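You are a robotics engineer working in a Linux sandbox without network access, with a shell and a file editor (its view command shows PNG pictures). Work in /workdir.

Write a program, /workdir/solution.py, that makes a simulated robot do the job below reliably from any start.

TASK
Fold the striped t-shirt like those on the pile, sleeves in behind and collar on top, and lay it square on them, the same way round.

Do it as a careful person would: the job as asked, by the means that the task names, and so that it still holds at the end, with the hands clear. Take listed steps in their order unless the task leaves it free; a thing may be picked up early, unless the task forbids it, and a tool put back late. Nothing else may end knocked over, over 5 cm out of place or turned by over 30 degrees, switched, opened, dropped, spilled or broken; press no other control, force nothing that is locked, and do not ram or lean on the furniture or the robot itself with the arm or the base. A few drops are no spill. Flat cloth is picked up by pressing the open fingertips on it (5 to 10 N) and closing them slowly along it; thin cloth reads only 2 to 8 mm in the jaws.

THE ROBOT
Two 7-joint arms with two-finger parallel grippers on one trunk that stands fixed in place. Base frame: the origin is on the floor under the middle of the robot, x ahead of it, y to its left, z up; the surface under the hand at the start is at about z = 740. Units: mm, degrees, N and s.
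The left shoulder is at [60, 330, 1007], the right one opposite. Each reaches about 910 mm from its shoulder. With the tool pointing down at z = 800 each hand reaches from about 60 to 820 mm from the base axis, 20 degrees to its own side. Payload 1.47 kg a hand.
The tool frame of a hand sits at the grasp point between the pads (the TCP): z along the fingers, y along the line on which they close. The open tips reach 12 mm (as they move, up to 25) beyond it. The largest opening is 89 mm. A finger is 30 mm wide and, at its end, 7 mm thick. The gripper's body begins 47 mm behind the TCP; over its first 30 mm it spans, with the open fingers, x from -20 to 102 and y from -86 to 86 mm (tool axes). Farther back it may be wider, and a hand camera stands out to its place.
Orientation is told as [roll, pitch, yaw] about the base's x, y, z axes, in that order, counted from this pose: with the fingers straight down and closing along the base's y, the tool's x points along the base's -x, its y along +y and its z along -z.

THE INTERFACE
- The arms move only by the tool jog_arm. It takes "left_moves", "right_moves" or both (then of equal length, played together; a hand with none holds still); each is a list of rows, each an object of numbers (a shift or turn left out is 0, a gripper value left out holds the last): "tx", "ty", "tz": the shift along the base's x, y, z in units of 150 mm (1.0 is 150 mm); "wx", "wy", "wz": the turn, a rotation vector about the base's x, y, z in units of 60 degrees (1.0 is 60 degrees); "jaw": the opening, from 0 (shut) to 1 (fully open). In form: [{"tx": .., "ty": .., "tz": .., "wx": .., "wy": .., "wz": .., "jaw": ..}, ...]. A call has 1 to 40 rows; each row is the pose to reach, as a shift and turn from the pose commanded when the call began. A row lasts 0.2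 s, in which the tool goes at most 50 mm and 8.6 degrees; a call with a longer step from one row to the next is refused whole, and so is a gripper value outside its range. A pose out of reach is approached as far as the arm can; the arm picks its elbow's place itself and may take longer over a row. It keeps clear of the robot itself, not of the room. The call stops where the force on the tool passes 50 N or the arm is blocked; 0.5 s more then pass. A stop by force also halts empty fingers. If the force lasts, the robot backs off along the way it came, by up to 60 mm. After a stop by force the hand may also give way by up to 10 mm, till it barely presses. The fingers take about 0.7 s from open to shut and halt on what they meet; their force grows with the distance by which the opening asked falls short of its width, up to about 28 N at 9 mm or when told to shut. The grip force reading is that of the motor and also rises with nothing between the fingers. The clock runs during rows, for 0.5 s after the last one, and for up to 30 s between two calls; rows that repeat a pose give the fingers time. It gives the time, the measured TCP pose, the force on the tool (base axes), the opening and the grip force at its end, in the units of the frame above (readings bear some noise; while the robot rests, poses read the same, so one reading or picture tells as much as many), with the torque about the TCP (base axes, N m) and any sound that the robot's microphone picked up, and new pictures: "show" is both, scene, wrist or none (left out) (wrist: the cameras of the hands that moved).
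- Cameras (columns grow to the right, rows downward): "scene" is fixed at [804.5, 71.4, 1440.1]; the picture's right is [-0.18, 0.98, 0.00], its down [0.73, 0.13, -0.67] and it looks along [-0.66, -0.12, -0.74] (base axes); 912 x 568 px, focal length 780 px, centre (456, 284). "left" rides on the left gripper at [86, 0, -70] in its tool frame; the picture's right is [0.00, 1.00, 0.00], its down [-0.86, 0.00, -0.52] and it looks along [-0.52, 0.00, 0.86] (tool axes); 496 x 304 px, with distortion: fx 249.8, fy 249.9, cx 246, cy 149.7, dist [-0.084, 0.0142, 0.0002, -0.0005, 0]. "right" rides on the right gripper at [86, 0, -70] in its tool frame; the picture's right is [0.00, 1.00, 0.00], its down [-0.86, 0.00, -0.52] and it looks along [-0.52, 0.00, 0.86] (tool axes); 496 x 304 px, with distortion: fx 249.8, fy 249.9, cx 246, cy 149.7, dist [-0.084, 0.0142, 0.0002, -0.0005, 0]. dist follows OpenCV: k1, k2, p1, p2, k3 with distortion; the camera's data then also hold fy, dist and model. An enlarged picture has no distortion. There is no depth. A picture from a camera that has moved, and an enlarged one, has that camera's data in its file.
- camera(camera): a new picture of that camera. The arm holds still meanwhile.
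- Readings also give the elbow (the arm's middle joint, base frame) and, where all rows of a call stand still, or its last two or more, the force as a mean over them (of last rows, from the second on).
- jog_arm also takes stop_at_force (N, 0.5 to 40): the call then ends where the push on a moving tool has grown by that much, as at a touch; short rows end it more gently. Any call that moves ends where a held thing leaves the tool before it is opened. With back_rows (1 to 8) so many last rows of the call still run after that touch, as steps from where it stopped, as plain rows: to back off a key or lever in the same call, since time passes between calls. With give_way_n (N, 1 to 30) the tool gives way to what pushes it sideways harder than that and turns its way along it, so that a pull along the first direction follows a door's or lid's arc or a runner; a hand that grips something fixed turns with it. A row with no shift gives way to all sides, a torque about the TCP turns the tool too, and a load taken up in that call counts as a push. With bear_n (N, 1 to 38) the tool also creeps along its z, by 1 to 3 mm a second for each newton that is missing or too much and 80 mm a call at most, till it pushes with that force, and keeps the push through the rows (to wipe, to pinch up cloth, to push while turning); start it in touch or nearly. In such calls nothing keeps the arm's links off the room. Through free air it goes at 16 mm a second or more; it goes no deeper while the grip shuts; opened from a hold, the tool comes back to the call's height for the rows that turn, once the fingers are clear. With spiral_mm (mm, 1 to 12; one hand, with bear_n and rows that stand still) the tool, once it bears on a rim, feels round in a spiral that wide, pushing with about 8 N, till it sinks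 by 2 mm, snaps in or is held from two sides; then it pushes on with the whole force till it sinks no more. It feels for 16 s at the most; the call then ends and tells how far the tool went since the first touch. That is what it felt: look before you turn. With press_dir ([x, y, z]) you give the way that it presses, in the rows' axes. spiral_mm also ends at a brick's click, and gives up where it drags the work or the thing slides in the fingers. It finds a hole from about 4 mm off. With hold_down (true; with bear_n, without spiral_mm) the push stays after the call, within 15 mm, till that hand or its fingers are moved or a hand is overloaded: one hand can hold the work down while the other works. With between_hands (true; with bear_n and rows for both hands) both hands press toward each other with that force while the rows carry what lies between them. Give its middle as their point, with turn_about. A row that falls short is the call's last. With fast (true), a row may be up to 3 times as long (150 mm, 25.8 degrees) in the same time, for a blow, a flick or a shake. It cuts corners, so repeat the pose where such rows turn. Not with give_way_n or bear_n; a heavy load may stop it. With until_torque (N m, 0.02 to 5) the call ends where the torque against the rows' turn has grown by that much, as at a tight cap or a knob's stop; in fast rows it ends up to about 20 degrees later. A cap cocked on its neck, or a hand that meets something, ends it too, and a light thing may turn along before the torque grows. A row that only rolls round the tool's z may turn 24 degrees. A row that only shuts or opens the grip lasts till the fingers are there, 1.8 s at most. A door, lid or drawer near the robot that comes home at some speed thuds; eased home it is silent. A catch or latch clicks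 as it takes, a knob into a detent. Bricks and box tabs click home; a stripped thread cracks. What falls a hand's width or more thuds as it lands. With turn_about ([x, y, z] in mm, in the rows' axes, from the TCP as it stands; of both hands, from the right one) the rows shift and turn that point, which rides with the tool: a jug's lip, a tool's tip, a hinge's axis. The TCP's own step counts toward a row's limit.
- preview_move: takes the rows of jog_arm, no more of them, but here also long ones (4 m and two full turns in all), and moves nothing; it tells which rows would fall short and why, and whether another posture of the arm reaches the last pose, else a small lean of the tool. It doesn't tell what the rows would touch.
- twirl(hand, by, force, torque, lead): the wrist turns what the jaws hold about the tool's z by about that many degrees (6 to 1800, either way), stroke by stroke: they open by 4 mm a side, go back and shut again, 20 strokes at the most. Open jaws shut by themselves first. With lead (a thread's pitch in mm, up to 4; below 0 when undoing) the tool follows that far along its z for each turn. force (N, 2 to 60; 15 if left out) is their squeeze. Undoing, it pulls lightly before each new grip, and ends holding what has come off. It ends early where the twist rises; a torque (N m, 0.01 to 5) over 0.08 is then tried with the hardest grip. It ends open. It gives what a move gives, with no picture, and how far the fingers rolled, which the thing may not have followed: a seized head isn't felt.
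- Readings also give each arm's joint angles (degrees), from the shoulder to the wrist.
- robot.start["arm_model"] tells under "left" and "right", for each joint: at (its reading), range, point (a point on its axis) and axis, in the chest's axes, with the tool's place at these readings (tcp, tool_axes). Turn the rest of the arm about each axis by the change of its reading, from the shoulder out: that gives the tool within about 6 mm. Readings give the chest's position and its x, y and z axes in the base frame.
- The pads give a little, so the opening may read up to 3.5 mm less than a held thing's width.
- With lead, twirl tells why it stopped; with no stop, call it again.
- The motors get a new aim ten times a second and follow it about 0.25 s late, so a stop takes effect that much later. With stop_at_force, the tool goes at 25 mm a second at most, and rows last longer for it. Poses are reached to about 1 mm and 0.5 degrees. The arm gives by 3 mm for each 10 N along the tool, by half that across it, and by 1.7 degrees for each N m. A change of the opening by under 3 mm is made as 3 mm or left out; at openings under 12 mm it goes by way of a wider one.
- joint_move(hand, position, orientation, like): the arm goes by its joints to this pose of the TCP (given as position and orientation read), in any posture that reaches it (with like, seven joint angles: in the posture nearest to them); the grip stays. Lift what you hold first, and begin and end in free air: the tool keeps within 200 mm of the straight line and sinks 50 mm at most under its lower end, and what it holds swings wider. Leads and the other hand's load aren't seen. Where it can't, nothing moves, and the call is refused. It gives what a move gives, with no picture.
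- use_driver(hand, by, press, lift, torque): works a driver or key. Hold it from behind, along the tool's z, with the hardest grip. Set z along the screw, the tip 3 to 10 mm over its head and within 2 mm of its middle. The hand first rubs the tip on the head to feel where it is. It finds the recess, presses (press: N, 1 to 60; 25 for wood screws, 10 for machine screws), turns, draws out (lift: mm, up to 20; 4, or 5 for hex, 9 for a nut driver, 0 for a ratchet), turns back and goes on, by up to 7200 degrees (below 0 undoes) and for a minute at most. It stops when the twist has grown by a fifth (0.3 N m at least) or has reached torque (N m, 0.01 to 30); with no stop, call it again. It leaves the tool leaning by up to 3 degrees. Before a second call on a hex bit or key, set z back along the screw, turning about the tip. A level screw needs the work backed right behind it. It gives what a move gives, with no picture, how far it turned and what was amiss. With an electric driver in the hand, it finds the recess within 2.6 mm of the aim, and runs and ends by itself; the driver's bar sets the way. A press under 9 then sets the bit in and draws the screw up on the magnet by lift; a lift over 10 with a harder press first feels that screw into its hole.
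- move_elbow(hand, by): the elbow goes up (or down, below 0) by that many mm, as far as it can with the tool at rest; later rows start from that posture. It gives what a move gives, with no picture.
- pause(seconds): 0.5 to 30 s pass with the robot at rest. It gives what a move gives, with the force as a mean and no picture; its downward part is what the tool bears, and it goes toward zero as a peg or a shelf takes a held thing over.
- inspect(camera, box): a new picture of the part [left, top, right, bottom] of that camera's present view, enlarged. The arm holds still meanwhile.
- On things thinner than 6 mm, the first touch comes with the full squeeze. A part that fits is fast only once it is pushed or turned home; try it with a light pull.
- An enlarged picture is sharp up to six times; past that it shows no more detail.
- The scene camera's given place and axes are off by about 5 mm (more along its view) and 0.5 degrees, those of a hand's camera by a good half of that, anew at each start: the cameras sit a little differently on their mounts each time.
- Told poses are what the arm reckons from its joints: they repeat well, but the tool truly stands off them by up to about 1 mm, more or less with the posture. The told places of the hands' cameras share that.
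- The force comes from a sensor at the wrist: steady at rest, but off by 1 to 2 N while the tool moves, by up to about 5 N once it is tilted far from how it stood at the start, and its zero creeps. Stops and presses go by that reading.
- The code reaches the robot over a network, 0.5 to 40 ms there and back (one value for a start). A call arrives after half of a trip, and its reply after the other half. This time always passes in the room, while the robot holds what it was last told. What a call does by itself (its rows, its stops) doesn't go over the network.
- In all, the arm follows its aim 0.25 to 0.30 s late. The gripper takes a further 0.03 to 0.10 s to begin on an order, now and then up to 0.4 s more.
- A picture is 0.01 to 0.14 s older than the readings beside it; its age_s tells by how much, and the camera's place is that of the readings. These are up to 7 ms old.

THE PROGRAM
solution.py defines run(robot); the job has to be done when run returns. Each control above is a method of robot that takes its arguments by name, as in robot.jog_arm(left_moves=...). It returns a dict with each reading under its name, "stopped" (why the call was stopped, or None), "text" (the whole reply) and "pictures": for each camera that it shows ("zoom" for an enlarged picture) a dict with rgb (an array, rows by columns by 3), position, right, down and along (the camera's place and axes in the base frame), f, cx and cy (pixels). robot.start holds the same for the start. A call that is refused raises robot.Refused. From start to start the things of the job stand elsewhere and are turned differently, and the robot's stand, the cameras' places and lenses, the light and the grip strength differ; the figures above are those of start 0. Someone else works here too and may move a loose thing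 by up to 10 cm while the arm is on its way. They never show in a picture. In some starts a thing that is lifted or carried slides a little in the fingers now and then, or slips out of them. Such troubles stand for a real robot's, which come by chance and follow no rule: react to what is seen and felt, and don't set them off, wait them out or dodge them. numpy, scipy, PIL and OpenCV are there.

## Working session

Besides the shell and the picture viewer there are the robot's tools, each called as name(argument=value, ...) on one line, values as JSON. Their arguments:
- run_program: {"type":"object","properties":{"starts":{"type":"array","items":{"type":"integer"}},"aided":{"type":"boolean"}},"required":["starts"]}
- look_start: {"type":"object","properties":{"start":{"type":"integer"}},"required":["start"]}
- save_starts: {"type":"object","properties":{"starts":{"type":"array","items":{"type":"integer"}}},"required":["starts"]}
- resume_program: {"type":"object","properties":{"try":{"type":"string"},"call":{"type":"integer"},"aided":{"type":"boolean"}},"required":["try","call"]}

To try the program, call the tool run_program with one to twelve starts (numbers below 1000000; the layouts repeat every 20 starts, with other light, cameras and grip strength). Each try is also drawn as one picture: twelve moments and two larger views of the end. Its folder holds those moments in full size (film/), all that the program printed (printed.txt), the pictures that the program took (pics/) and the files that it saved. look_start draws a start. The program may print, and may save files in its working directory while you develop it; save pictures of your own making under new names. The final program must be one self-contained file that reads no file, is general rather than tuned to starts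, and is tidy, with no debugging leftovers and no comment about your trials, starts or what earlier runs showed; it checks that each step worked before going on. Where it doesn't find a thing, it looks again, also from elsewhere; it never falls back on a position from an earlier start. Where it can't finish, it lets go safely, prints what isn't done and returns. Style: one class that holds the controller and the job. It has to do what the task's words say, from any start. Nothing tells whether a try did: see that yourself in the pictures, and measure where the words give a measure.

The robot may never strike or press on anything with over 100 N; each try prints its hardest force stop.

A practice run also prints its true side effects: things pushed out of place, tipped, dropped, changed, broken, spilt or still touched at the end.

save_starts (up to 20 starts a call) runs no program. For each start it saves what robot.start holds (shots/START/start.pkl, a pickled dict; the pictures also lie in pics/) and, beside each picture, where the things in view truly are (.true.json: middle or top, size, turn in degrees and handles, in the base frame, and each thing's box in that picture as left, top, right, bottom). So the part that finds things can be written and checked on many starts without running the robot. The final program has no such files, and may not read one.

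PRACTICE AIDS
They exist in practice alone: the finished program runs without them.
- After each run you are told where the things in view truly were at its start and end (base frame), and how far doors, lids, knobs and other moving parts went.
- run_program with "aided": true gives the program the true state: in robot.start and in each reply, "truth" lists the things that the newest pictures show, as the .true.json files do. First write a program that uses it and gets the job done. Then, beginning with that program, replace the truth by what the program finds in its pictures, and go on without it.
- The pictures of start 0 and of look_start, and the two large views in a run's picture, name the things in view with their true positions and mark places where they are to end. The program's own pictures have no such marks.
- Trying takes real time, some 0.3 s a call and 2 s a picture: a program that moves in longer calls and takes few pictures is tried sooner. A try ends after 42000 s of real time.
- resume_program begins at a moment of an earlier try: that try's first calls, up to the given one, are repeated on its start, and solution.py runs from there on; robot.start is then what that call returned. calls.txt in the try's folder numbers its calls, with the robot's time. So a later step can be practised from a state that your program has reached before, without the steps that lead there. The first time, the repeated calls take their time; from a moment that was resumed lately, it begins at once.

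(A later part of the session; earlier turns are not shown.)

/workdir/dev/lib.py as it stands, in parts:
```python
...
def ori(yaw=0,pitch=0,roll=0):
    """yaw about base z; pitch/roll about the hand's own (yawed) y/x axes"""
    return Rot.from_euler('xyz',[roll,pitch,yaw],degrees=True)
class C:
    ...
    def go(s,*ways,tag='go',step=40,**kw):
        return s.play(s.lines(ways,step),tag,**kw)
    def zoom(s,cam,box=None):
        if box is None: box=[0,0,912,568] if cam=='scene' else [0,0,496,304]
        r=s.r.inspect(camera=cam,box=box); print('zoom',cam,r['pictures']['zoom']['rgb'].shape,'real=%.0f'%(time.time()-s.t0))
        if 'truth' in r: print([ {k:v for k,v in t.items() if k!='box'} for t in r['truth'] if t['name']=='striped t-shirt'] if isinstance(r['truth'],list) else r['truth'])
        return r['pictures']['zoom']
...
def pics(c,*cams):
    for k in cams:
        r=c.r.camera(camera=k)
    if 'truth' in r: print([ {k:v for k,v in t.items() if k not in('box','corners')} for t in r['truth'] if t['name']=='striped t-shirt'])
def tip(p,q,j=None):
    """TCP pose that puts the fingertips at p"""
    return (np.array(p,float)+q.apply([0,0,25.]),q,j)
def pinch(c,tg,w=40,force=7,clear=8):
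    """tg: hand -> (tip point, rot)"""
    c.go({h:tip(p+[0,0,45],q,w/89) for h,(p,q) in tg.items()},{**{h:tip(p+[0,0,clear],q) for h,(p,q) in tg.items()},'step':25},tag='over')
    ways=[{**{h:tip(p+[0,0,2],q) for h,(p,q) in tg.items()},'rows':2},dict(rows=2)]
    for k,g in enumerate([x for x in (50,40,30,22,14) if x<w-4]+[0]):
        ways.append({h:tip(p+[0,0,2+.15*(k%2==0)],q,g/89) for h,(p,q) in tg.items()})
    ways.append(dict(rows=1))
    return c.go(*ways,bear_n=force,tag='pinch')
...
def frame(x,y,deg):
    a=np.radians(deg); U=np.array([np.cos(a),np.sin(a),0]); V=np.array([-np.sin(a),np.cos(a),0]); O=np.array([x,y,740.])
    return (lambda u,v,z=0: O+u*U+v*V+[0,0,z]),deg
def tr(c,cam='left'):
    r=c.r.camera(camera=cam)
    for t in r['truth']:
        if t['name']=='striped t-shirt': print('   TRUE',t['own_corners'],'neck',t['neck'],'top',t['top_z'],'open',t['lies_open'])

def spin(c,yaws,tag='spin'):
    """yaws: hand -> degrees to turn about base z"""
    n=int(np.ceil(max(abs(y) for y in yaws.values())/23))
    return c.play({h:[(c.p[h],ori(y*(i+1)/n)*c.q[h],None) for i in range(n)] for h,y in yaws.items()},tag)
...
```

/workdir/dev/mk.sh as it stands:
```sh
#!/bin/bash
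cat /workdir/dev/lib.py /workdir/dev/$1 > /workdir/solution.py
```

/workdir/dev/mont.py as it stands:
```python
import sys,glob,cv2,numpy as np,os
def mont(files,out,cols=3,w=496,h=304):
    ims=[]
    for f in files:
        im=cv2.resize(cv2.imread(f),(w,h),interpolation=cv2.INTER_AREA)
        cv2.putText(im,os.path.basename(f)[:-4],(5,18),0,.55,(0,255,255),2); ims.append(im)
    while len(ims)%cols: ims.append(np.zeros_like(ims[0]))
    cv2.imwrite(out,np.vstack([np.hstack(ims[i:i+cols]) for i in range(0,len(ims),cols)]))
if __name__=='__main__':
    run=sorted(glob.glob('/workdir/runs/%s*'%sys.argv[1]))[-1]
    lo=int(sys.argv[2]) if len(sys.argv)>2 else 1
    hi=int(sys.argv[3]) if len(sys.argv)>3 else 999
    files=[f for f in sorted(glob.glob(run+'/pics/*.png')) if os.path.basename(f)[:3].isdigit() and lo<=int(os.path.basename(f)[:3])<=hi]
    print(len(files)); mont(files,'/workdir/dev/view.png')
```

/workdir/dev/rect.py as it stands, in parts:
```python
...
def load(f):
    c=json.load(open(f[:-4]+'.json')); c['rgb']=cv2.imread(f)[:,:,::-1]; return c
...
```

```bash
cd /workdir; python3 dev/mont.py 008; cat runs/008*/printed.txt | cut -c1-450
```

```text
11
go         t=53.5 real=8 stop=None
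      l [416.4, 249.6, 940.2] [0.1, 0.2, 7.0] F [0.2, 0.1, -0.4] gap 39.9 0.1
      r [457.5, -86.9, 940.5] [-0.1, 0.2, 7.3] F [0.2, 0.1, 0.0] gap 39.9 0.1
spin       t=56.5 real=17 stop=None
      l [416.2, 249.5, 939.7] [0.1, -0.1, -82.9] F [0.3, 0.2, -0.2] gap 39.9 0.1
      r [457.2, -87.2, 940.5] [-0.2, 0.1, 97.2] F [0.1, 0.4, 0.2] gap 39.9 0.0
t: 56.5
left_position: [416.2, 249.5, 939.7]
left_orientation: [0.1, -0.1, -82.9]
left_wrist_force: [0.3, 0.2, -0.2]
left_moment: [-0.03, 0.03, 0.0]
left_finger_gap: 39.9
left_gripper_force: 0.1
left_joint angles: [-122.6, 24.8, 138.8, 139.7, -18.4, 60.6, 125.2]
left_elbow: [41.9, 421.9, 1289.9]
right_position: [457.2, -87.2, 940.5]
right_orientation: [-0.2, 0.1, 97.2]
right_wrist_force: [0.1, 0.4, 0.2]
right_moment: [-0.07, 0.01, -0.01]
right_finger_gap: 39.9
right_gripper_force: 0.0
right_joint angles: [-21.1, 1.2, 52.8, 120.7, -1.3, 58.5, 115.2]
right_elbow: [109.9, -305.0, 1299.0]
left joints allow a turn about the tool's z of: [340.0, -60.0]
right joints allow a turn about the tool's z of: [60.0, -330.0]
chest position: [-0.0, 0.1, 1007.1]
chest axes: [[1.0, 0.0, 0.0], [0.0, 1.0, 0.0], [0.0, 0.0, 1.0]]
50 0
PREVIEW every row is in reach ['stopped', 'text', 'every row is in reach', 'truth', 'pictures']
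56 0
PREVIEW every row is in reach ['stopped', 'text', 'every row is in reach', 'truth', 'pictures']
62 0
PREVIEW every row is in reach ['stopped', 'text', 'every row is in reach', 'truth', 'pictures']
50 8
PREVIEW every row is in reach ['stopped', 'text', 'every row is in reach', 'truth', 'pictures']
56 8
PREVIEW every row is in reach ['stopped', 'text', 'every row is in reach', 'truth', 'pictures']
over       t=59.8 real=55 stop=None
      l [430.5, 137.4, 780.1] [0.1, -4.8, -83.0] F [-0.1, 0.1, -0.3] gap 50.7 0.2
      r [445.3, 21.3, 780.0] [-0.1, -4.8, 97.1] F [-0.2, -0.2, 0.2] gap 49.5 0.0
pinch      t=68.3 real=247 stop=None
      l [432.6, 137.4, 770.0] [-0.1, -5.1, -83.5] F [-0.4, -0.3, 8.4] gap 7.2 18.6
      r [446.0, 23.5, 770.1] [-0.3, -5.3, 97.0] F [0.1, 0.4, 7.1] gap 7.5 9.9
[{'name': 'striped t-shirt', 'centre': [443.0, 82.0, 747.0], 'top_z': 767.0, 'own_corners': [[282.0, 120.0, 742.0], [295.0, 19.0, 742.0], [507.0, 118.0, 746.0], [515.0, 69.0, 741.0]], 'lies_open': 0.53, 'neck': [580.0, 100.0, 742.0]}]
up         t=70.9 real=291 stop=None
      l [495.4, 116.6, 939.1] [9.7, -5.0, -83.6] F [-0.1, 0.1, -0.5] gap 7.2 18.8
      r [511.1, -0.8, 938.8] [-9.7, -4.9, 97.7] F [0.2, 0.0, 0.3] gap 7.5 9.4
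[{'name': 'striped t-shirt', 'centre': [507.0, 60.0, 852.0], 'top_z': 936.0, 'own_corners': [[481.0, 109.0, 762.0], [491.0, 12.0, 761.0], [516.0, 71.0, 818.0], [488.0, 103.0, 807.0]], 'lies_open': 0.13, 'neck': [531.0, 62.0, 770.0]}]
NOTE ['left hand out of reach, approached as far as the arm can: row 8 (row 8: joint 3, 7 at its end (1 is at the shoulder); short by 8.0 mm and 1.0 degrees)']
SHORT left 109.6 5.4
SHORT right 101.4 4.8
down       t=75.0 real=366 stop=short
      l [391.7, 103.2, 846.8] [24.7, -4.6, -85.1] F [0.3, -0.2, -0.3] gap 6.9 17.8
      r [399.4, -14.4, 841.9] [-25.3, -4.4, 99.2] F [-0.2, -0.2, 0.8] gap 7.2 9.1
[{'name': 'striped t-shirt', 'centre': [435.0, 50.0, 777.0], 'top_z': 843.0, 'own_corners': [[471.0, 118.0, 746.0], [490.0, 9.0, 751.0], [446.0, 57.0, 745.0], [440.0, 96.0, 747.0]], 'lies_open': 0.25, 'neck': [521.0, 57.0, 742.0]}]
NOTE ['left hand out of reach, approached as far as the arm can: row 1 (row 1: joint 3, 7 at its end (1 is at the shoulder); short by 15.0 mm and 1.0 degrees)']
SHORT left 129.6 4.6
SHORT right 115.0 6.1
off        t=76.3 real=393 stop=short
      l [388.4, 102.9, 846.0] [24.7, -4.6, -85.1] F [-0.1, -0.9, -0.5] gap 6.9 17.7
      r [386.4, -15.9, 831.4] [-26.2, -4.7, 99.2] F [-0.1, 0.6, 0.6] gap 7.2 10.5
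go         t=77.6 real=410 stop=None
      l [385.6, 154.1, 910.7] [-0.2, -0.3, -83.4] F [0.3, -0.1, -0.8] gap 88.8 0.0
      r [413.3, -62.8, 909.9] [-0.3, 0.2, 97.3] F [-0.3, 0.4, -0.4] gap 88.8 0.1
[{'name': 'striped t-shirt', 'centre': [418.0, 49.0, 755.0], 'top_z': 787.0, 'own_corners': [[471.0, 117.0, 746.0], [487.0, 8.0, 754.0], [446.0, 58.0, 745.0], [439.0, 97.0, 747.0]], 'lies_open': 0.33, 'neck': [516.0, 54.0, 742.0]}]
```

View /workdir/dev/view.png

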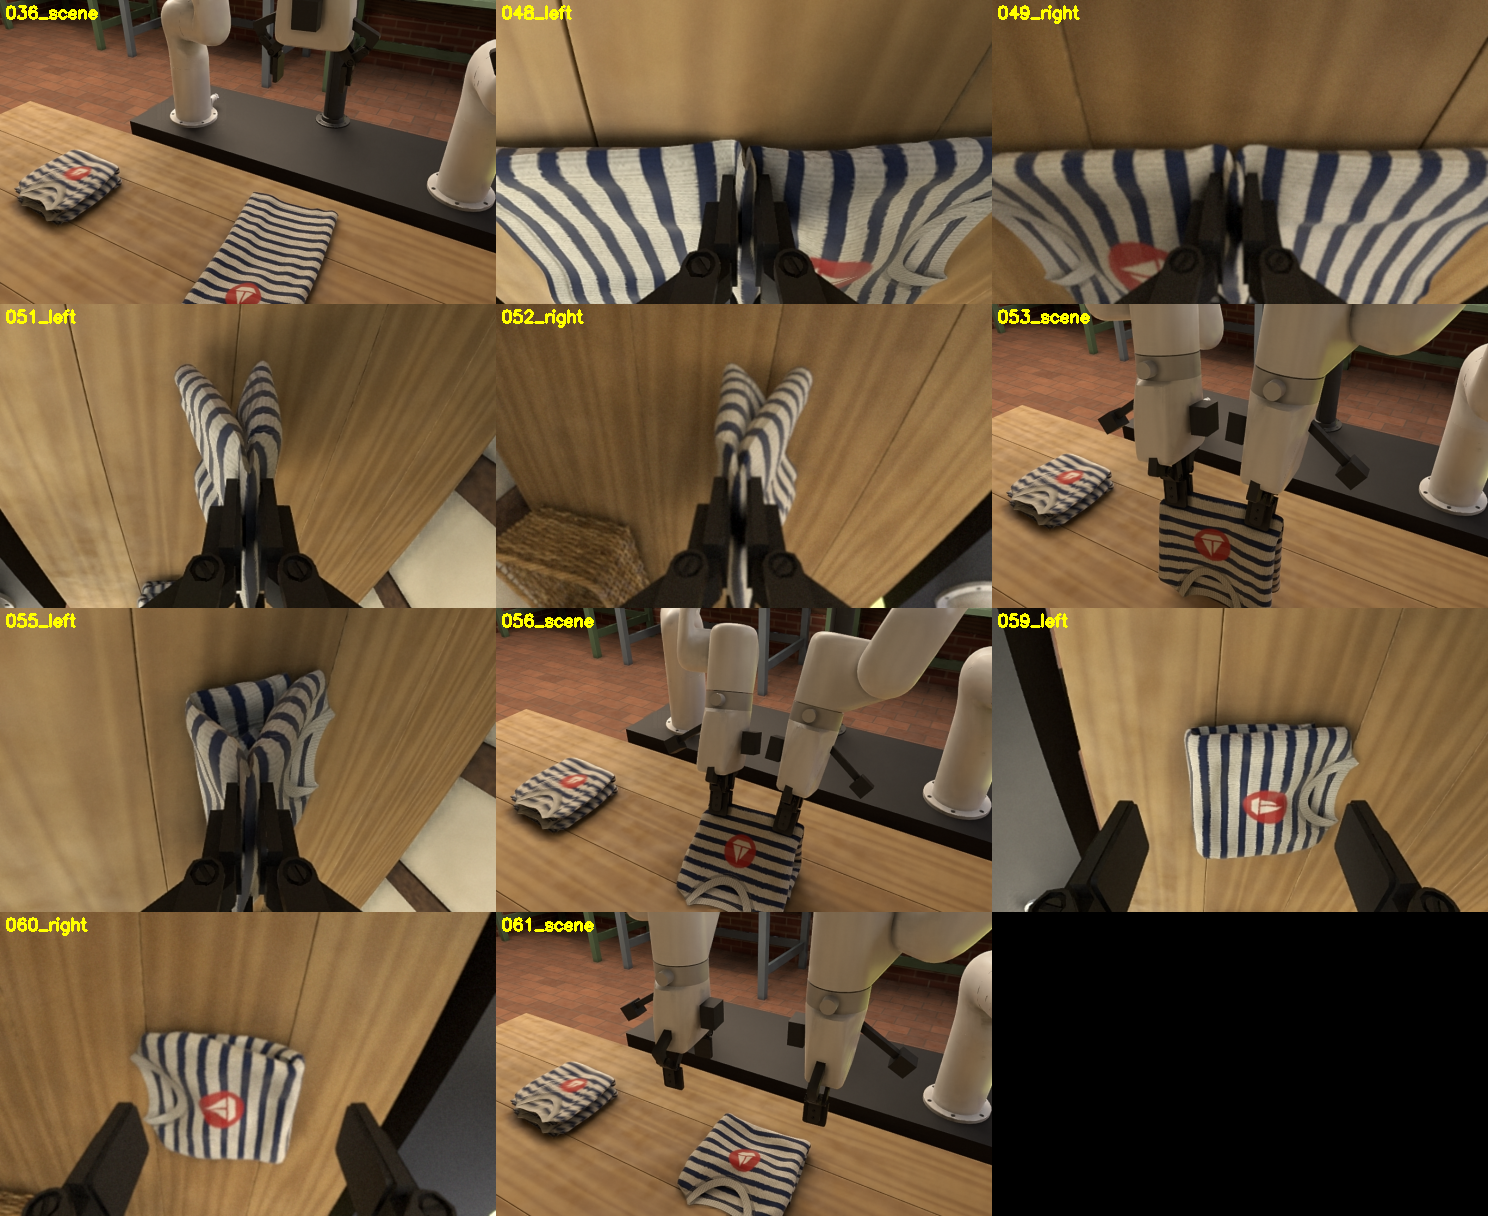

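```bash
cd /workdir && cat > dev/e6.py <<'E'
def run(robot):
    c=C(robot)
    P,a=frame(267,59,7)
    G,b=frame(444,-358,-3)
    Q=lambda a,t=0: ori(a)*ori(0,-t)*ori(-90)
    c.go(dict(left=(P(100,330,150),ori(a-45),1),right=(P(172,0,150),Q(a),.6)),step=48)
    pinch(c,{'right':(P(172,0,0),Q(a))},w=55,clear=12)
    c.go(dict(right=tip(P(172,0,20),Q(a))),dict(right=tip(P(172,0,185),Q(a))),step=25,tag='up'); pics(c,'left','right','scene')
    c.go(dict(right=tip(P(172,-60,225),Q(a))),dict(right=tip(G(85,0,220),Q(b,10))),step=40,tag='carry'); pics(c,'right','scene')
    c.go(dict(right=tip(G(80,0,195),Q(b,20))),dict(right=tip(G(-45,0,85),Q(b,40))),dict(right=tip(G(-72,0,58),Q(b,45))),step=20,tag='down'); pics(c,'right','scene')
    c.go(dict(right=tip(G(-72,0,60),Q(b,45),28/89)),dict(right=tip(G(-74,0,60),Q(b,45))),dict(right=tip(G(-105,0,70),Q(b,45))),dict(right=tip(G(-125,0,130),Q(b,30))),step=20,tag='off')
    c.go(dict(right=(G(0,20,200),Q(b),1)),step=45); pics(c,'right','scene')
E
dev/mk.sh e6.py
```

```text
(no output)
```

resume_program(try="007_start18", call=27, aided=true)

```text
start 18: the program ran to its end; ended at 75 s after 17 calls; force stops 0; side effects: none; picture: runs/009_start18/film.png
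truly, at the start (base frame, mm): striped t-shirt middle [450.0, 54.0, 742.0], its own corners (two of the hem, then the upper outer ends) [[253.0, 164.0, 742.0], [287.0, -103.0, 744.0], [564.0, -143.0, 743.0], [511.0, 272.0, 743.0]], the middle of its top edge [610.0, 74.0, 742.0], 100% lying open; folded striped t-shirt middle [444.0, -358.0, 770.0], turned -93.0 degrees; folded striped t-shirt middle [452.0, -358.0, 750.0], turned -95.0 degrees
truly, at the end (base frame, mm): striped t-shirt middle [448.0, -349.0, 797.0], its own corners (two of the hem, then the upper outer ends) [[467.0, -355.0, 781.0], [469.0, -391.0, 782.0], [544.0, -372.0, 780.0], [509.0, -298.0, 782.0]], the middle of its top edge [518.0, -364.0, 791.0], 29% lying open; folded striped t-shirt middle [444.0, -358.0, 770.0], turned -93.0 degrees; folded striped t-shirt middle [452.0, -358.0, 750.0], turned -95.0 degrees
   l [325.9, 398.3, 890.5] [-0.1, 0.3, -38.0] F [-0.1, 0.2, -0.2] gap 88.8 0.1
      r [438.1, 79.5, 777.1] [-0.2, 0.4, -83.3] F [0.1, 0.3, 0.0] gap 53.1 0.0
pinch      t=60.4 real=96 stop=None
      l [325.8, 398.3, 890.5] [-0.1, 0.3, -38.0] F [0.1, 0.4, -0.3] gap 88.8 0.0
      r [439.7, 82.4, 768.7] [0.8, 0.4, -83.1] F [2.1, 0.1, 6.8] gap 3.9 28.3
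up         t=62.5 real=134 stop=None
      l [325.9, 398.3, 890.4] [-0.1, 0.3, -38.0] F [-0.2, 0.3, -0.3] gap 88.8 0.1
      r [435.5, 77.9, 948.7] [-0.8, -0.8, -82.7] F [-0.2, 0.2, 0.1] gap 3.9 27.8
[{'name': 'striped t-shirt', 'centre': [431.0, 80.0, 839.0], 'top_z': 944.0, 'own_corners': [[367.0, 92.0, 756.0], [387.0, 38.0, 747.0], [439.0, 70.0, 745.0], [420.0, 126.0, 767.0]], 'lies_open': 0.16, 'neck': [447.0, 76.0, 775.0]}]
carry      t=65.6 real=194 stop=None
      l [326.0, 398.3, 890.3] [-0.1, 0.3, -38.0] F [-0.2, -0.1, -0.7] gap 88.8 0.0
      r [524.4, -363.2, 983.6] [9.9, 0.1, -93.0] F [0.2, -0.5, -0.6] gap 3.9 27.7
[{'name': 'striped t-shirt', 'centre': [528.0, -359.0, 873.0], 'top_z': 978.0, 'own_corners': [[464.0, -340.0, 790.0], [472.0, -395.0, 781.0], [537.0, -372.0, 779.0], [532.0, -312.0, 800.0]], 'lies_open': 0.17, 'neck': [547.0, -365.0, 812.0]}]
down       t=70.4 real=303 stop=None
      l [325.8, 398.5, 890.3] [-0.1, 0.3, -38.0] F [-0.4, 0.0, -0.2] gap 88.8 0.0
      r [354.3, -352.4, 816.2] [45.1, -0.1, -92.8] F [-0.2, 0.8, 1.3] gap 3.6 27.9
[{'name': 'striped t-shirt', 'centre': [445.0, -350.0, 798.0], 'top_z': 821.0, 'own_corners': [[467.0, -355.0, 782.0], [469.0, -391.0, 782.0], [542.0, -371.0, 781.0], [508.0, -298.0, 782.0]], 'lies_open': 0.29, 'neck': [515.0, -367.0, 798.0]}]
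NOTE ["right hand out of reach, approached as far as the arm can: row 3 (row 3: the arm would meet the robot's body; short by 18.0 mm and 0.0 degrees)"]
SHORT right 88.1 15.1
off        t=71.6 real=326 stop=short
      l [325.9, 398.5, 890.3] [-0.1, 0.3, -38.0] F [-0.2, 0.1, -0.3] gap 88.8 0.0
      r [354.4, -352.4, 817.6] [45.1, -0.1, -92.8] F [-0.2, 0.3, 1.1] gap 27.6 0.0
go         t=74.7 real=379 stop=None
      l [325.9, 398.3, 890.4] [0.0, 0.3, -38.0] F [0.1, -0.1, -0.1] gap 88.8 0.1
      r [444.8, -339.0, 940.4] [0.0, -0.1, -93.5] F [0.1, 0.1, -0.3] gap 88.5 0.0
[{'name': 'striped t-shirt', 'centre': [448.0, -349.0, 797.0], 'top_z': 821.0, 'own_corners': [[467.0, -355.0, 781.0], [469.0, -391.0, 782.0], [544.0, -372.0, 780.0], [509.0, -298.0, 782.0]], 'lies_open': 0.29, 'neck': [518.0, -364.0, 791.0]}]
```

```bash
cd /workdir; python3 dev/mont.py 009 37
```

```text
10
```

View /workdir/dev/view.png

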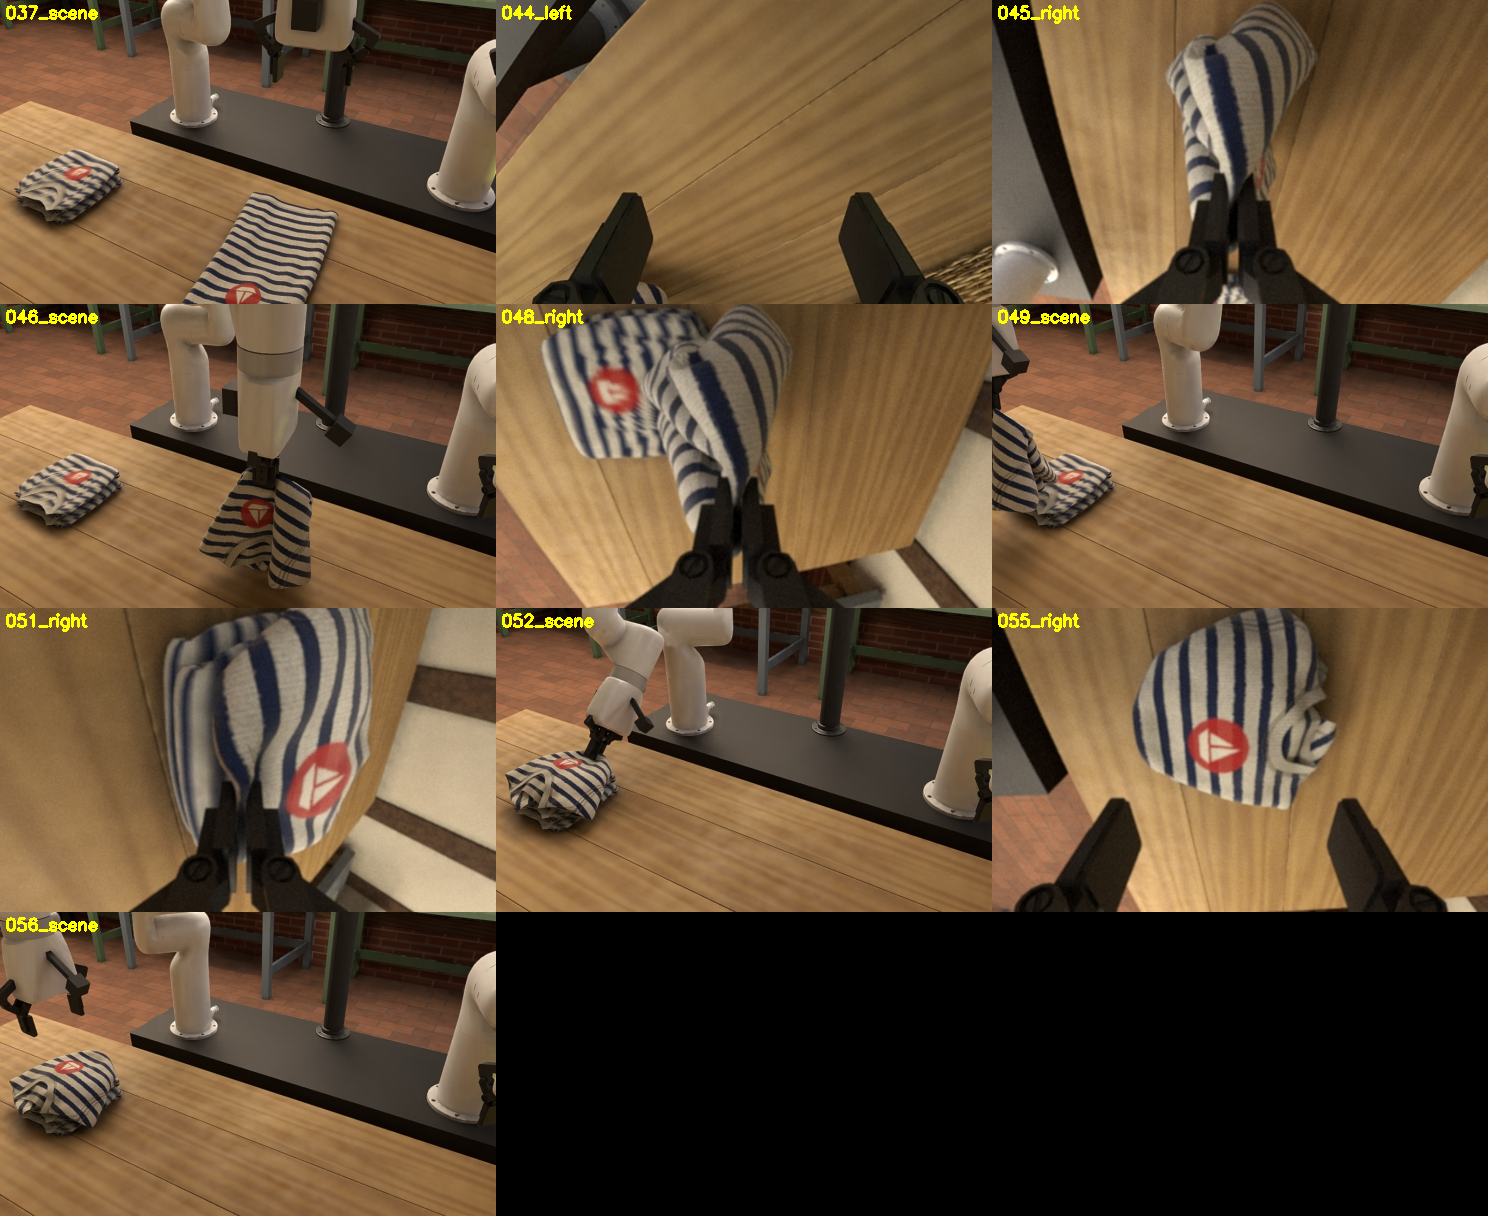

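```bash
cd /workdir && cat > dev/kin.py <<'E'
import pickle,numpy as np
from scipy.spatial.transform import Rotation as Rot
from scipy.optimize import least_squares
M=pickle.load(open('/workdir/shots/0/start.pkl','rb'))['arm_model']
R0=np.diag([-1.,1.,-1.])
def ori(yaw=0,pitch=0,roll=0): return Rot.from_euler('xyz',[roll,pitch,yaw],degrees=True)
def fk(h,q):
    m=M[h]; R=np.eye(3); t=np.zeros(3); pts=[]
    for i in range(7):
        p=np.array(m['point'][i]); pts.append(R@p+t+[0,0,1007])
        Ri=Rot.from_rotvec(np.radians(q[i]-m['at'][i])*np.array(m['axis'][i])).as_matrix()
        t=t+R@(p-Ri@p); R=R@Ri
    return R@m['tcp']+t+[0,0,1007],R@np.array(m['tool_axes']).T,pts
def ik(h,p,rot,q0,j3=0):
    Rt=rot.as_matrix()@R0
    def f(q):
        P,R,_=fk(h,q); return np.r_[P-p,200*Rot.from_matrix(R@Rt.T).as_rotvec(),.02*(q[2]-j3)]
    r=least_squares(f,q0); return r.x,np.linalg.norm(r.fun[:6])
if __name__=='__main__':
    print(fk('left',[-122.6, 24.8, 138.8, 139.7, -18.4, 60.6, 125.2])[:2],fk('right',[-21.1, 1.2, 52.8, 120.7, -1.3, 58.5, 115.2])[0])
    np.set_printoptions(precision=0,suppress=True)
    for x,y,z,t in [(440,56,765,0),(600,56,940,10),(600,56,940,30),(420,56,780,0),(420,56,780,15),(420,56,780,30),(350,56,780,30),(480,56,780,30)]:
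        for j3 in (-30,0,30):
            q,e=ik('left',np.array([x,y,z]),ori(0,-t)*ori(0,0,-5)*ori(-90),[35,20,0,130,0,50,130],j3); print(x,y,z,t,q,round(e,1),fk('left',q)[2][3])
E
python3 dev/kin.py
```

```text
(array([416.54652669, 249.06930364, 939.92960451]), array([[-0.12271948,  0.99244192,  0.00228204],
       [ 0.99243884,  0.12272299, -0.00212951],
       [-0.0023925 ,  0.00200374, -0.99999825]])) [457.29115516 -87.94777036 940.17920541]
440 56 765 0 [ 66.  22. -30. 130.  30.  31. 102.] 0.0 [ 146.  202. 1261.]
440 56 765 0 [ 35.  19.  -0. 132.   9.  27. 117.] 0.0 [ 178.  247. 1267.]
440 56 765 0 [  3.  22.  30. 131. -14.  28. 134.] 0.0 [ 210.  295. 1262.]
600 56 940 10 [ 53.  22. -30. 100.  14.  51. 107.] 0.0 [ 172.  225. 1262.]
600 56 940 10 [ 27.  19.  -0. 100.  -0.  50. 116.] 0.0 [ 190.  264. 1266.]
600 56 940 10 [  1.  22.  30. 100. -14.  51. 126.] 0.0 [ 211.  301. 1262.]
600 56 940 30 [ 57.  13. -30. 119.  -9.  21. 126.] 0.0 [ 143.  250. 1282.]
600 56 940 30 [ 28.  12.   0. 118. -24.  23. 136.] 0.0 [ 158.  278. 1283.]
600 56 940 30 [ -1.  14.  30. 117. -37.  26. 145.] 0.0 [ 174.  306. 1281.]
420 56 780 0 [ 67.  17. -30. 134.  25.  30. 107.] 0.0 [ 134.  222. 1274.]
420 56 780 0 [ 36.  14.   0. 135.   9.  28. 119.] 0.0 [ 159.  257. 1278.]
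420 56 780 0 [  5.  17.  30. 135.  -9.  28. 131.] 0.0 [ 184.  293. 1275.]
420 56 780 15 [ 70.  14. -30. 145.   4.   8. 127.] 0.0 [ 123.  233. 1281.]
420 56 780 15 [ 35.  12.   0. 144. -27.  10. 151.] 0.0 [ 150.  266. 1283.]
420 56 780 15 [  3.  14.  30. 142. -47.  15. 166.] 0.0 [ 175.  297. 1280.]
420 56 780 30 [ 88.  24. -30. 141.  82. -12.  66.] 0.0 [  93.  171. 1256.]
420 56 780 30 [ 34.  13.  -0. 141. -96.  12. 216.] 0.0 [ 155.  265. 1282.]
420 56 780 30 [  5.  14.  30. 141. -98.  19. 215.] 0.0 [ 173.  293. 1280.]
350 56 780 30 [100.  20. -30. 149.  88. -17.  71.] 0.0 [  62.  186. 1267.]
350 56 780 30 [ 43.   5.  -0. 150. -96.  16. 224.] 0.0 [ 118.  277. 1294.]
350 56 780 30 [-56. -28.  98. 154. -66. -10. 206.] 0.0 [  22.  180. 1261.]
480 56 780 30 [ 79.  27. -32. 138.  58.  -8.  83.] 0.0 [ 120.  164. 1247.]
480 56 780 30 [ 29.  19.   0. 132. -91.  10. 206.] 0.0 [ 186.  259. 1267.]
480 56 780 30 [  1.  21.  30. 133. -95.  19. 205.] 0.0 [ 209.  301. 1263.]
```

```bash
cd /workdir && cat > dev/lay.py <<'E'
import json,numpy as np
def layout(i):
    th={}
    for c in ['scene','left','right']:
        for t in json.load(open(f'/workdir/shots/{i}/pics/000_{c}.true.json'))['things']:
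            th[(t['name'],t['centre'][2])]=t
    s=[t for t in th.values() if t['name']=='striped t-shirt'][0]
    c=np.array(s['own_corners']); hem=(c[0]+c[1])/2; d=np.array(s['neck'])-hem
    p=th[('folded striped t-shirt',770.)]
    return (hem[0],hem[1],np.degrees(np.arctan2(d[1],d[0]))),(p['centre'][0],p['centre'][1],p['yaw']+90)
def frame(x,y,deg):
    a=np.radians(deg); U=np.array([np.cos(a),np.sin(a),0]); V=np.array([-np.sin(a),np.cos(a),0]); O=np.array([x,y,740.])
    return (lambda u,v,z=0: O+u*U+v*V+[0,0,z]),deg
E
cat > dev/k2.py <<'E'
import sys; sys.path.insert(0,'/workdir/dev')
from kin import *; from lay import *
np.set_printoptions(precision=0,suppress=True,linewidth=200)
def pose(h,G,b,u,z,t,lean,v=58):
    S=1 if h=='left' else -1
    q=ori(b)*ori(0,-t)*ori(0,0,-S*lean)*ori(90*S)
    return G(u,S*v,z)-q.as_matrix()@R0@np.array([-15,0,24.5]),q
def slack(h,p,q):
    sh=np.array([60,330*(1 if h=='left' else -1),1007]); z=q.apply([0,0,-1.]); c=p-247*z-sh
    al=c@z; return 649-np.hypot(al,np.linalg.norm(c-al*z)-76)
for i in range(20):
    G,b=frame(*layout(i)[1])
    print(i,layout(i)[1],[[round(slack('left',*pose('left',G,b,70,205,t,l))) for t in (0,20,35,50)] for l in (30,40)],'end',[round(slack('left',*pose('left',G,b,-70,60,t,40))) for t in (0,20,35)],
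     ik('left',*pose('left',G,b,-70,60,25,40),[60,50,0,70,0,50,-50])[0], ik('right',*pose('right',G,b,-70,60,25,40),[-30,10,0,140,90,50,-90])[0])
E
python3 dev/k2.py
```

```text
0 (414.0, -357.0, -14.0) [[-2, 61, 101, 130], [24, 81, 116, 139]] end [150, 192, 210] [ 53.  40.  -0. 106. -63. -20.   8.] [ -46.  -18.   -0.  168.   61.   55. -179.]
1 (512.0, -404.0, -19.0) [[-117, -46, -2, 30], [-96, -32, 7, 34]] end [42, 95, 122] [  58.   49.    0.   82.   72.   18. -124.] [ -37.   -2.    0.  153.   71.   49. -176.]
2 (350.0, -336.0, 0.0) [[94, 137, 165, 185], [128, 167, 190, 206]] end [213, 232, 239] [ 78.  33.   0. 122.  28. -23. -52.] [ -56.  -17.    0.  167.   44.   65. -187.]
3 (538.0, -367.0, -26.0) [[-133, -55, -6, 31], [-118, -48, -3, 30]] end [30, 93, 128] [  51.   47.    0.   84.   70.   28. -133.] [ -23.   -5.    0.  157.   89.   39. -175.]
4 (397.0, -356.0, -5.0) [[36, 89, 122, 146], [68, 115, 143, 161]] end [172, 200, 212] [ 66.  36.   0. 117.  -5. -19. -33.] [ -50.  -12.   -0.  163.   52.   60. -184.]
5 (434.0, -376.0, 12.0) [[44, 75, 95, 109], [81, 108, 125, 136]] end [140, 150, 152] [ 95.  48. -26. 100.  37.  -7. -42.] [ -46.    7.    0.  140.   42.   67. -186.]
6 (404.0, -352.0, -12.0) [[14, 75, 114, 141], [42, 96, 130, 152]] end [163, 202, 218] [ 56.  37.   0. 113. -44. -20.  -8.] [ -47.  -18.   -0.  169.   59.   57. -180.]
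7 (420.0, -390.0, 2.0) [[16, 60, 87, 106], [51, 89, 111, 127]] end [135, 155, 163] [ 76.  44.   0.  98.  57. -13. -82.] [ -50.    1.   -0.  149.   46.   64. -185.]
8 (370.0, -228.0, -32.0) [[58, 139, 194, 233], [71, 145, 194, 230]] end [228, 294, 329] [ 36.  32.  -0. 122. -88. -38.   2.] [  33.  -55.    0.  187.  157.   -3. -192.]
9 (411.0, -368.0, -2.0) [[28, 77, 107, 130], [60, 103, 129, 147]] end [157, 182, 192] [ 68.  39.   0. 112.   8. -17. -41.] [ -49.   -6.    0.  157.   50.   61. -184.]
10 (512.0, -229.0, 5.0) [[71, 128, 164, 189], [101, 152, 183, 203]] end [214, 246, 259] [ 50.  31.   0. 127. -14. -25. -29.] [ -15.    0.    0.  150.   69.   50. -176.]
11 (453.0, -364.0, 0.0) [[10, 60, 91, 113], [42, 86, 112, 130]] end [140, 166, 177] [ 64.  41.  -0. 108.   3. -15. -38.] [ -43.   -0.    0.  150.   53.   60. -182.]
12 (517.0, -367.0, -7.0) [[-57, 5, 43, 70], [-30, 25, 58, 80]] end [91, 132, 150] [ 37.  48.  19.  97. -36.  -7. -24.] [ -35.    3.    0.  147.   63.   54. -177.]
13 (437.0, -376.0, 0.0) [[11, 59, 89, 111], [44, 86, 111, 128]] end [138, 163, 173] [ 68.  41.  -0. 107.  14. -14. -46.] [ -46.   -1.   -0.  151.   51.   61. -183.]
14 (366.0, -347.0, -35.0) [[-33, 46, 97, 134], [-18, 53, 99, 133]] end [133, 196, 230] [  61.   31.    0.  109.   89.   26. -152.] [ -60.  -94.   43.  201.   88.   93. -143.]
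15 (433.0, -292.0, 11.0) [[104, 143, 167, 185], [140, 174, 195, 209]] end [215, 229, 233] [ 74.  35.  -0. 118.  44. -23. -62.] [ -34.   -2.   -0.  153.   51.   61. -183.]
16 (379.0, -311.0, -25.0) [[18, 92, 140, 173], [38, 105, 147, 177]] end [183, 238, 265] [ 46.  37.   0. 112. -79. -29.   9.] [ -40.  -65.   -0.  195.   58.   56. -151.]
17 (482.0, -309.0, -18.0) [[-29, 44, 91, 124], [-8, 57, 99, 128]] end [134, 189, 216] [ 12.  47.  40. 111. -46.  -7. -38.] [ -21.  -15.   -0.  166.   83.   42. -175.]
18 (444.0, -358.0, -3.0) [[11, 65, 98, 122], [42, 89, 118, 136]] end [147, 177, 190] [ 61.  39.   0. 111. -13. -16. -27.] [ -43.   -4.    0.  155.   55.   58. -182.]
19 (354.0, -413.0, 10.0) [[54, 79, 94, 105], [92, 113, 126, 135]] end [137, 142, 141] [106.  50. -34. 100.  14.  -4. -12.] [ -60.    3.   -0.  145.   34.   71. -192.]
```

```bash
cd /workdir && tail -22 runs/008*/calls.txt | tr '\n' ';' && cat > dev/e7.py <<'E'
def run(robot):
    c=C(robot)
    for h in H: c.p[h][2]-=3
    P,a=frame(267,59,7)
    S=dict(left=1,right=-1)
    Q=lambda h,t=0,lean=0,a=a: ori(a)*ori(0,-t)*ori(0,0,-S[h]*lean)*ori(-90*S[h])
    v,lean=56,5
    def W(u,z,t=0,j=None,F=P,a=a,**k): return {**{h:tip(F(u,S[h]*v,z),Q(h,t,lean,a),j) for h in H},**k}
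    G,b=frame(450,10,0); k=dict(F=G,a=b)
    c.go(W(172,20),W(180,100),W(195,175),W(115,175,8,**k),step=30,tag='up'); tr(c)
    c.go(W(105,150,8,**k),W(20,85,8,**k),W(-60,40,8,**k),W(-80,24,8,**k),step=22,tag='down'); pics(c,'left','right','scene')
    c.go(W(-82,26,8,36/89,**k),W(-88,30,8,**k),W(-100,70,8,**k),W(-90,130,0,**k),step=20,tag='off')
    c.go(dict(left=(G(0,130,160),Q('left',a=0),1),right=(G(0,-130,160),Q('right',a=0),1)),step=45); pics(c,'left','right','scene')
    c.go(dict(left=(G(0,190,60),Q('left',0,20,a=0),1),right=(G(0,-190,120),Q('right',0,20,a=0),1)),step=45); c.zoom('left',[140,40,356,200])
E
dev/mk.sh e7.py
```

```text
29 56.5 s jog_arm;30 56.6 s preview_move;31 56.6 s preview_move;32 56.6 s preview_move;33 56.6 s preview_move;34 56.6 s preview_move;35 59.8 s jog_arm;36 68.3 s jog_arm;37 68.4 s camera;38 68.4 s camera;39 70.9 s jog_arm;40 70.9 s camera;41 70.9 s camera;42 70.9 s camera;43 75.0 s jog_arm;44 75.0 s camera;45 75.0 s camera;46 76.3 s jog_arm;47 77.6 s jog_arm;48 77.6 s camera;49 77.6 s camera;50 77.6 s camera;
```

resume_program(try="008_start18", call=36, aided=true)

```text
start 18: the program ran to its end; ended at 82 s after 13 calls; force stops 0; side effects: none; picture: runs/010_start18/film.png
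truly, at the start (base frame, mm): striped t-shirt middle [450.0, 54.0, 742.0], its own corners (two of the hem, then the upper outer ends) [[253.0, 164.0, 742.0], [287.0, -103.0, 744.0], [564.0, -143.0, 743.0], [511.0, 272.0, 743.0]], the middle of its top edge [610.0, 74.0, 742.0], 100% lying open; folded striped t-shirt middle [444.0, -358.0, 770.0], turned -93.0 degrees; folded striped t-shirt middle [452.0, -358.0, 750.0], turned -95.0 degrees
truly, at the end (base frame, mm): striped t-shirt middle [423.0, 12.0, 753.0], its own corners (two of the hem, then the upper outer ends) [[497.0, 81.0, 748.0], [494.0, -37.0, 760.0], [461.0, 28.0, 749.0], [451.0, 55.0, 751.0]], the middle of its top edge [512.0, 9.0, 743.0], 32% lying open; folded striped t-shirt middle [444.0, -358.0, 770.0], turned -93.0 degrees; folded striped t-shirt middle [452.0, -358.0, 750.0], turned -95.0 degrees
up         t=71.3 real=74 stop=None
      l [559.5, 69.3, 938.4] [7.7, -4.9, -90.3] F [0.3, -0.3, -0.4] gap 7.2 17.8
      r [560.6, -49.5, 939.0] [-7.6, -4.9, 90.7] F [0.2, 0.3, 0.4] gap 7.5 9.6
   TRUE [[566.0, 64.0, 760.0], [565.0, -37.0, 760.0], [586.0, 23.0, 821.0], [567.0, 59.0, 805.0]] neck [606.0, 9.0, 773.0] top 936.0 open 0.13
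down       t=75.4 real=173 stop=None
      l [367.4, 67.5, 789.2] [8.3, -5.2, -90.8] F [0.5, -0.2, 0.3] gap 7.2 18.8
      r [366.9, -48.5, 788.5] [-8.0, -5.1, 90.8] F [0.4, -0.1, 0.6] gap 7.5 9.1
[{'name': 'striped t-shirt', 'centre': [425.0, 12.0, 754.0], 'top_z': 786.0, 'own_corners': [[499.0, 80.0, 749.0], [494.0, -38.0, 760.0], [462.0, 27.0, 750.0], [452.0, 55.0, 751.0]], 'lies_open': 0.29, 'neck': [512.0, 8.0, 743.0]}]
off        t=78.0 real=207 stop=None
      l [360.1, 67.9, 895.3] [0.1, -4.8, -90.1] F [0.4, 0.4, -0.1] gap 36.0 0.0
      r [360.1, -48.3, 895.6] [0.1, -4.9, 89.8] F [-0.3, 0.6, -0.1] gap 35.7 0.0
go         t=79.9 real=212 stop=None
      l [449.1, 140.5, 899.3] [-0.1, 0.0, -90.0] F [0.3, -0.2, -0.5] gap 88.5 0.0
      r [450.4, -119.9, 899.2] [0.0, 0.2, 90.1] F [0.4, 0.3, 0.2] gap 88.8 0.1
[{'name': 'striped t-shirt', 'centre': [423.0, 12.0, 753.0], 'top_z': 774.0, 'own_corners': [[497.0, 81.0, 748.0], [494.0, -37.0, 760.0], [461.0, 28.0, 749.0], [451.0, 55.0, 751.0]], 'lies_open': 0.32, 'neck': [512.0, 9.0, 743.0]}]
go         t=81.8 real=220 stop=None
      l [449.8, 200.0, 800.1] [0.3, -20.1, -90.1] F [0.4, -0.2, 0.1] gap 88.5 0.1
      r [449.1, -179.9, 860.2] [0.0, -19.9, 89.8] F [-0.5, 0.2, 0.9] gap 88.8 0.0
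zoom left (305, 496, 3) real=220
[{'name': 'striped t-shirt', 'centre': [423.0, 12.0, 753.0], 'corners': [[348.0, 96.0, 762.0], [356.0, -70.0, 763.0], [504.0, -76.0, 756.0], [489.0, 108.0, 749.0]], 'top_z': 774.0, 'own_corners': [[497.0, 81.0, 748.0], [494.0, -37.0, 760.0], [461.0, 28.0, 749.0], [451.0, 55.0, 751.0]], 'lies_open': 0.32, 'neck': [512.0, 9.0, 743.0]}]
```

```bash
cd /workdir; python3 dev/mont.py 010 37; tail -16 runs/010*/calls.txt | tr '\n' ';'
```

```text
8
34 56.6 s preview_move;35 59.8 s jog_arm;36 68.3 s jog_arm;37 71.3 s jog_arm;38 71.3 s camera;39 75.4 s jog_arm;40 75.4 s camera;41 75.4 s camera;42 75.4 s camera;43 78.0 s jog_arm;44 79.9 s jog_arm;45 79.9 s camera;46 79.9 s camera;47 79.9 s camera;48 81.8 s jog_arm;49 81.8 s inspect;
```

View /workdir/dev/view.png

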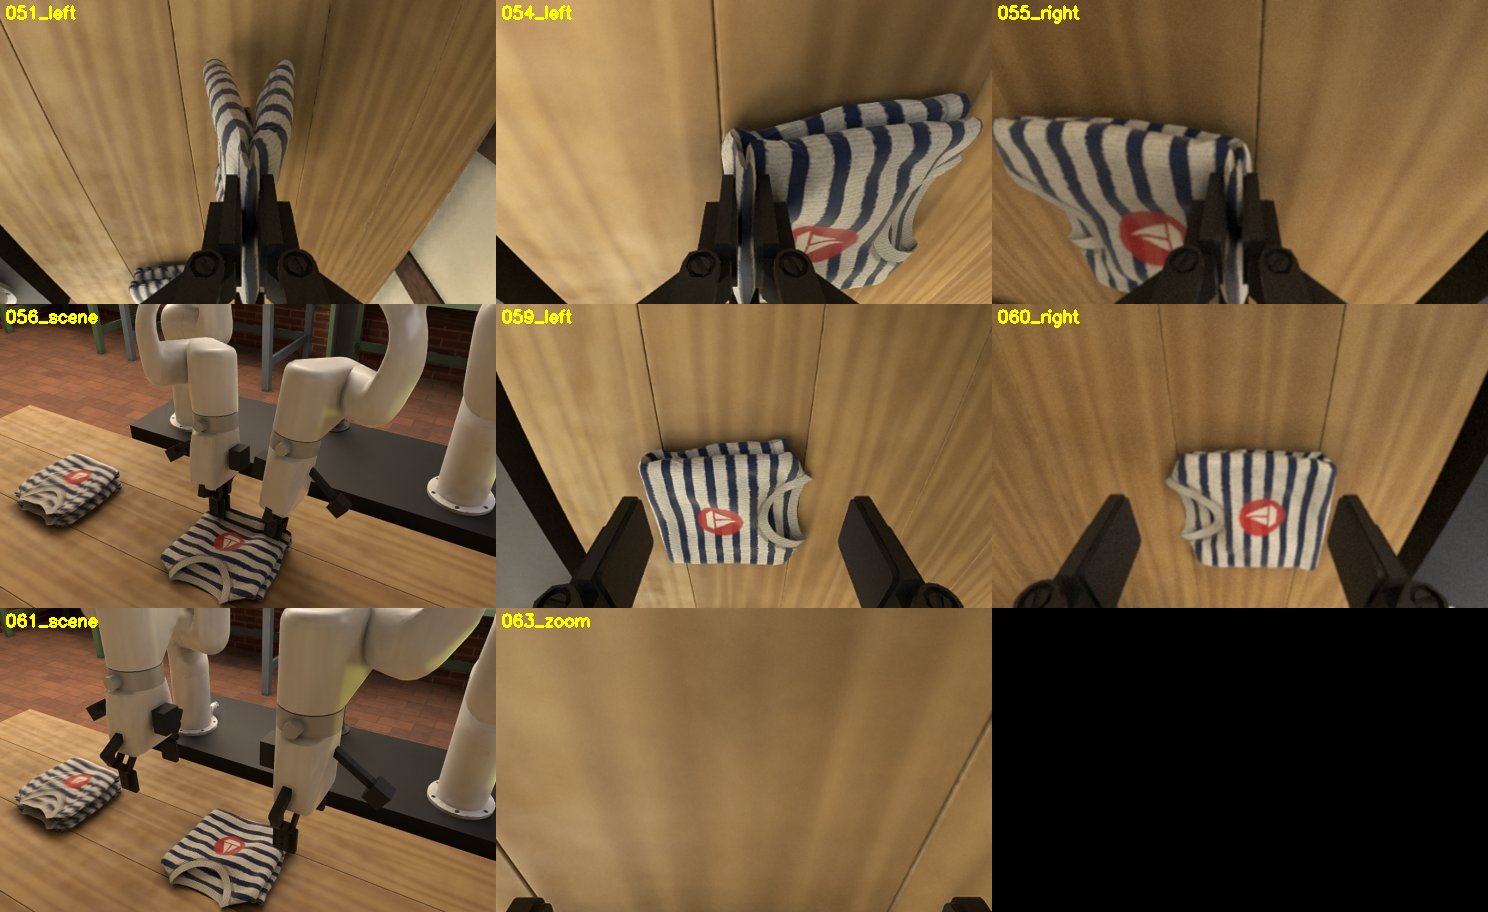

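```bash
cd /workdir && cat > dev/e8.py <<'E'
def run(robot):
    c=C(robot)
    S=dict(left=1,right=-1)
    P,a=frame(432,12,1); G,b=frame(444,-358,-3)
    c.go(dict(left=(P(0,170,130),ori(-90),.6),right=(P(0,-170,130),ori(90),.6)),step=45)
    spin(c,dict(left=-90,right=90))
    th=38; w=56
    def Q(h,a,t): return ori(a)*ori(0,0,-S[h]*t)*ori(180)
    def low(h,F,a,v,z,g,t=th):
        "pose with the lower fingertip's inner edge at v,z"
        q=Q(h,a,t); d=ori(a).apply([0,-S[h]*np.cos(np.radians(t)),np.sin(np.radians(t))])
        ext=np.interp(g,[0,27,54,89],[24.5,25.2,22.5,12.4])
        return (F(0,S[h]*v,z)+d*g/2+q.apply([0,0,ext]),q,g/89)
    def W(v,z,g,t=th,F=P,a=a,**k): return {**{h:low(h,F,a,v,z,g,t) for h in H},**k}
    z0=7*np.sin(np.radians(th))
    c.go(W(105,50,w),W(105,z0+6,w),step=30,tag='beside')
    c.go(W(105,z0+.5,w),dict(rows=1),step=5,tag='low'); pics(c,'left')
    c.go(W(66,z0+.5,w),step=8,tag='slide'); pics(c,'left','right','scene')
    c.go(*[W(66,z0+1+.2*(i%2),g) for i,g in enumerate((48,40,32,24,16))],W(66,z0+3,0),dict(rows=2),tag='shut'); pics(c,'left','right')
    c.go(W(68,80,0),step=20,tag='lift'); pics(c,'left','right','scene')
    c.go(W(68,80,0,F=G,a=b),W(68,48,0,F=G,a=b),step=35,tag='carry'); pics(c,'left','right','scene')
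    c.go(W(68,48,30,F=G,a=b,rows=3),W(100,46,34,F=G,a=b),W(130,110,34,F=G,a=b),step=15,tag='off')
    c.go(dict(left=(P(0,100,250),ori(180),1),right=(G(60,0,260),ori(180+b),1)),step=45); pics(c,'right','scene')
E
dev/mk.sh e8.py
```

```text
(no output)
```

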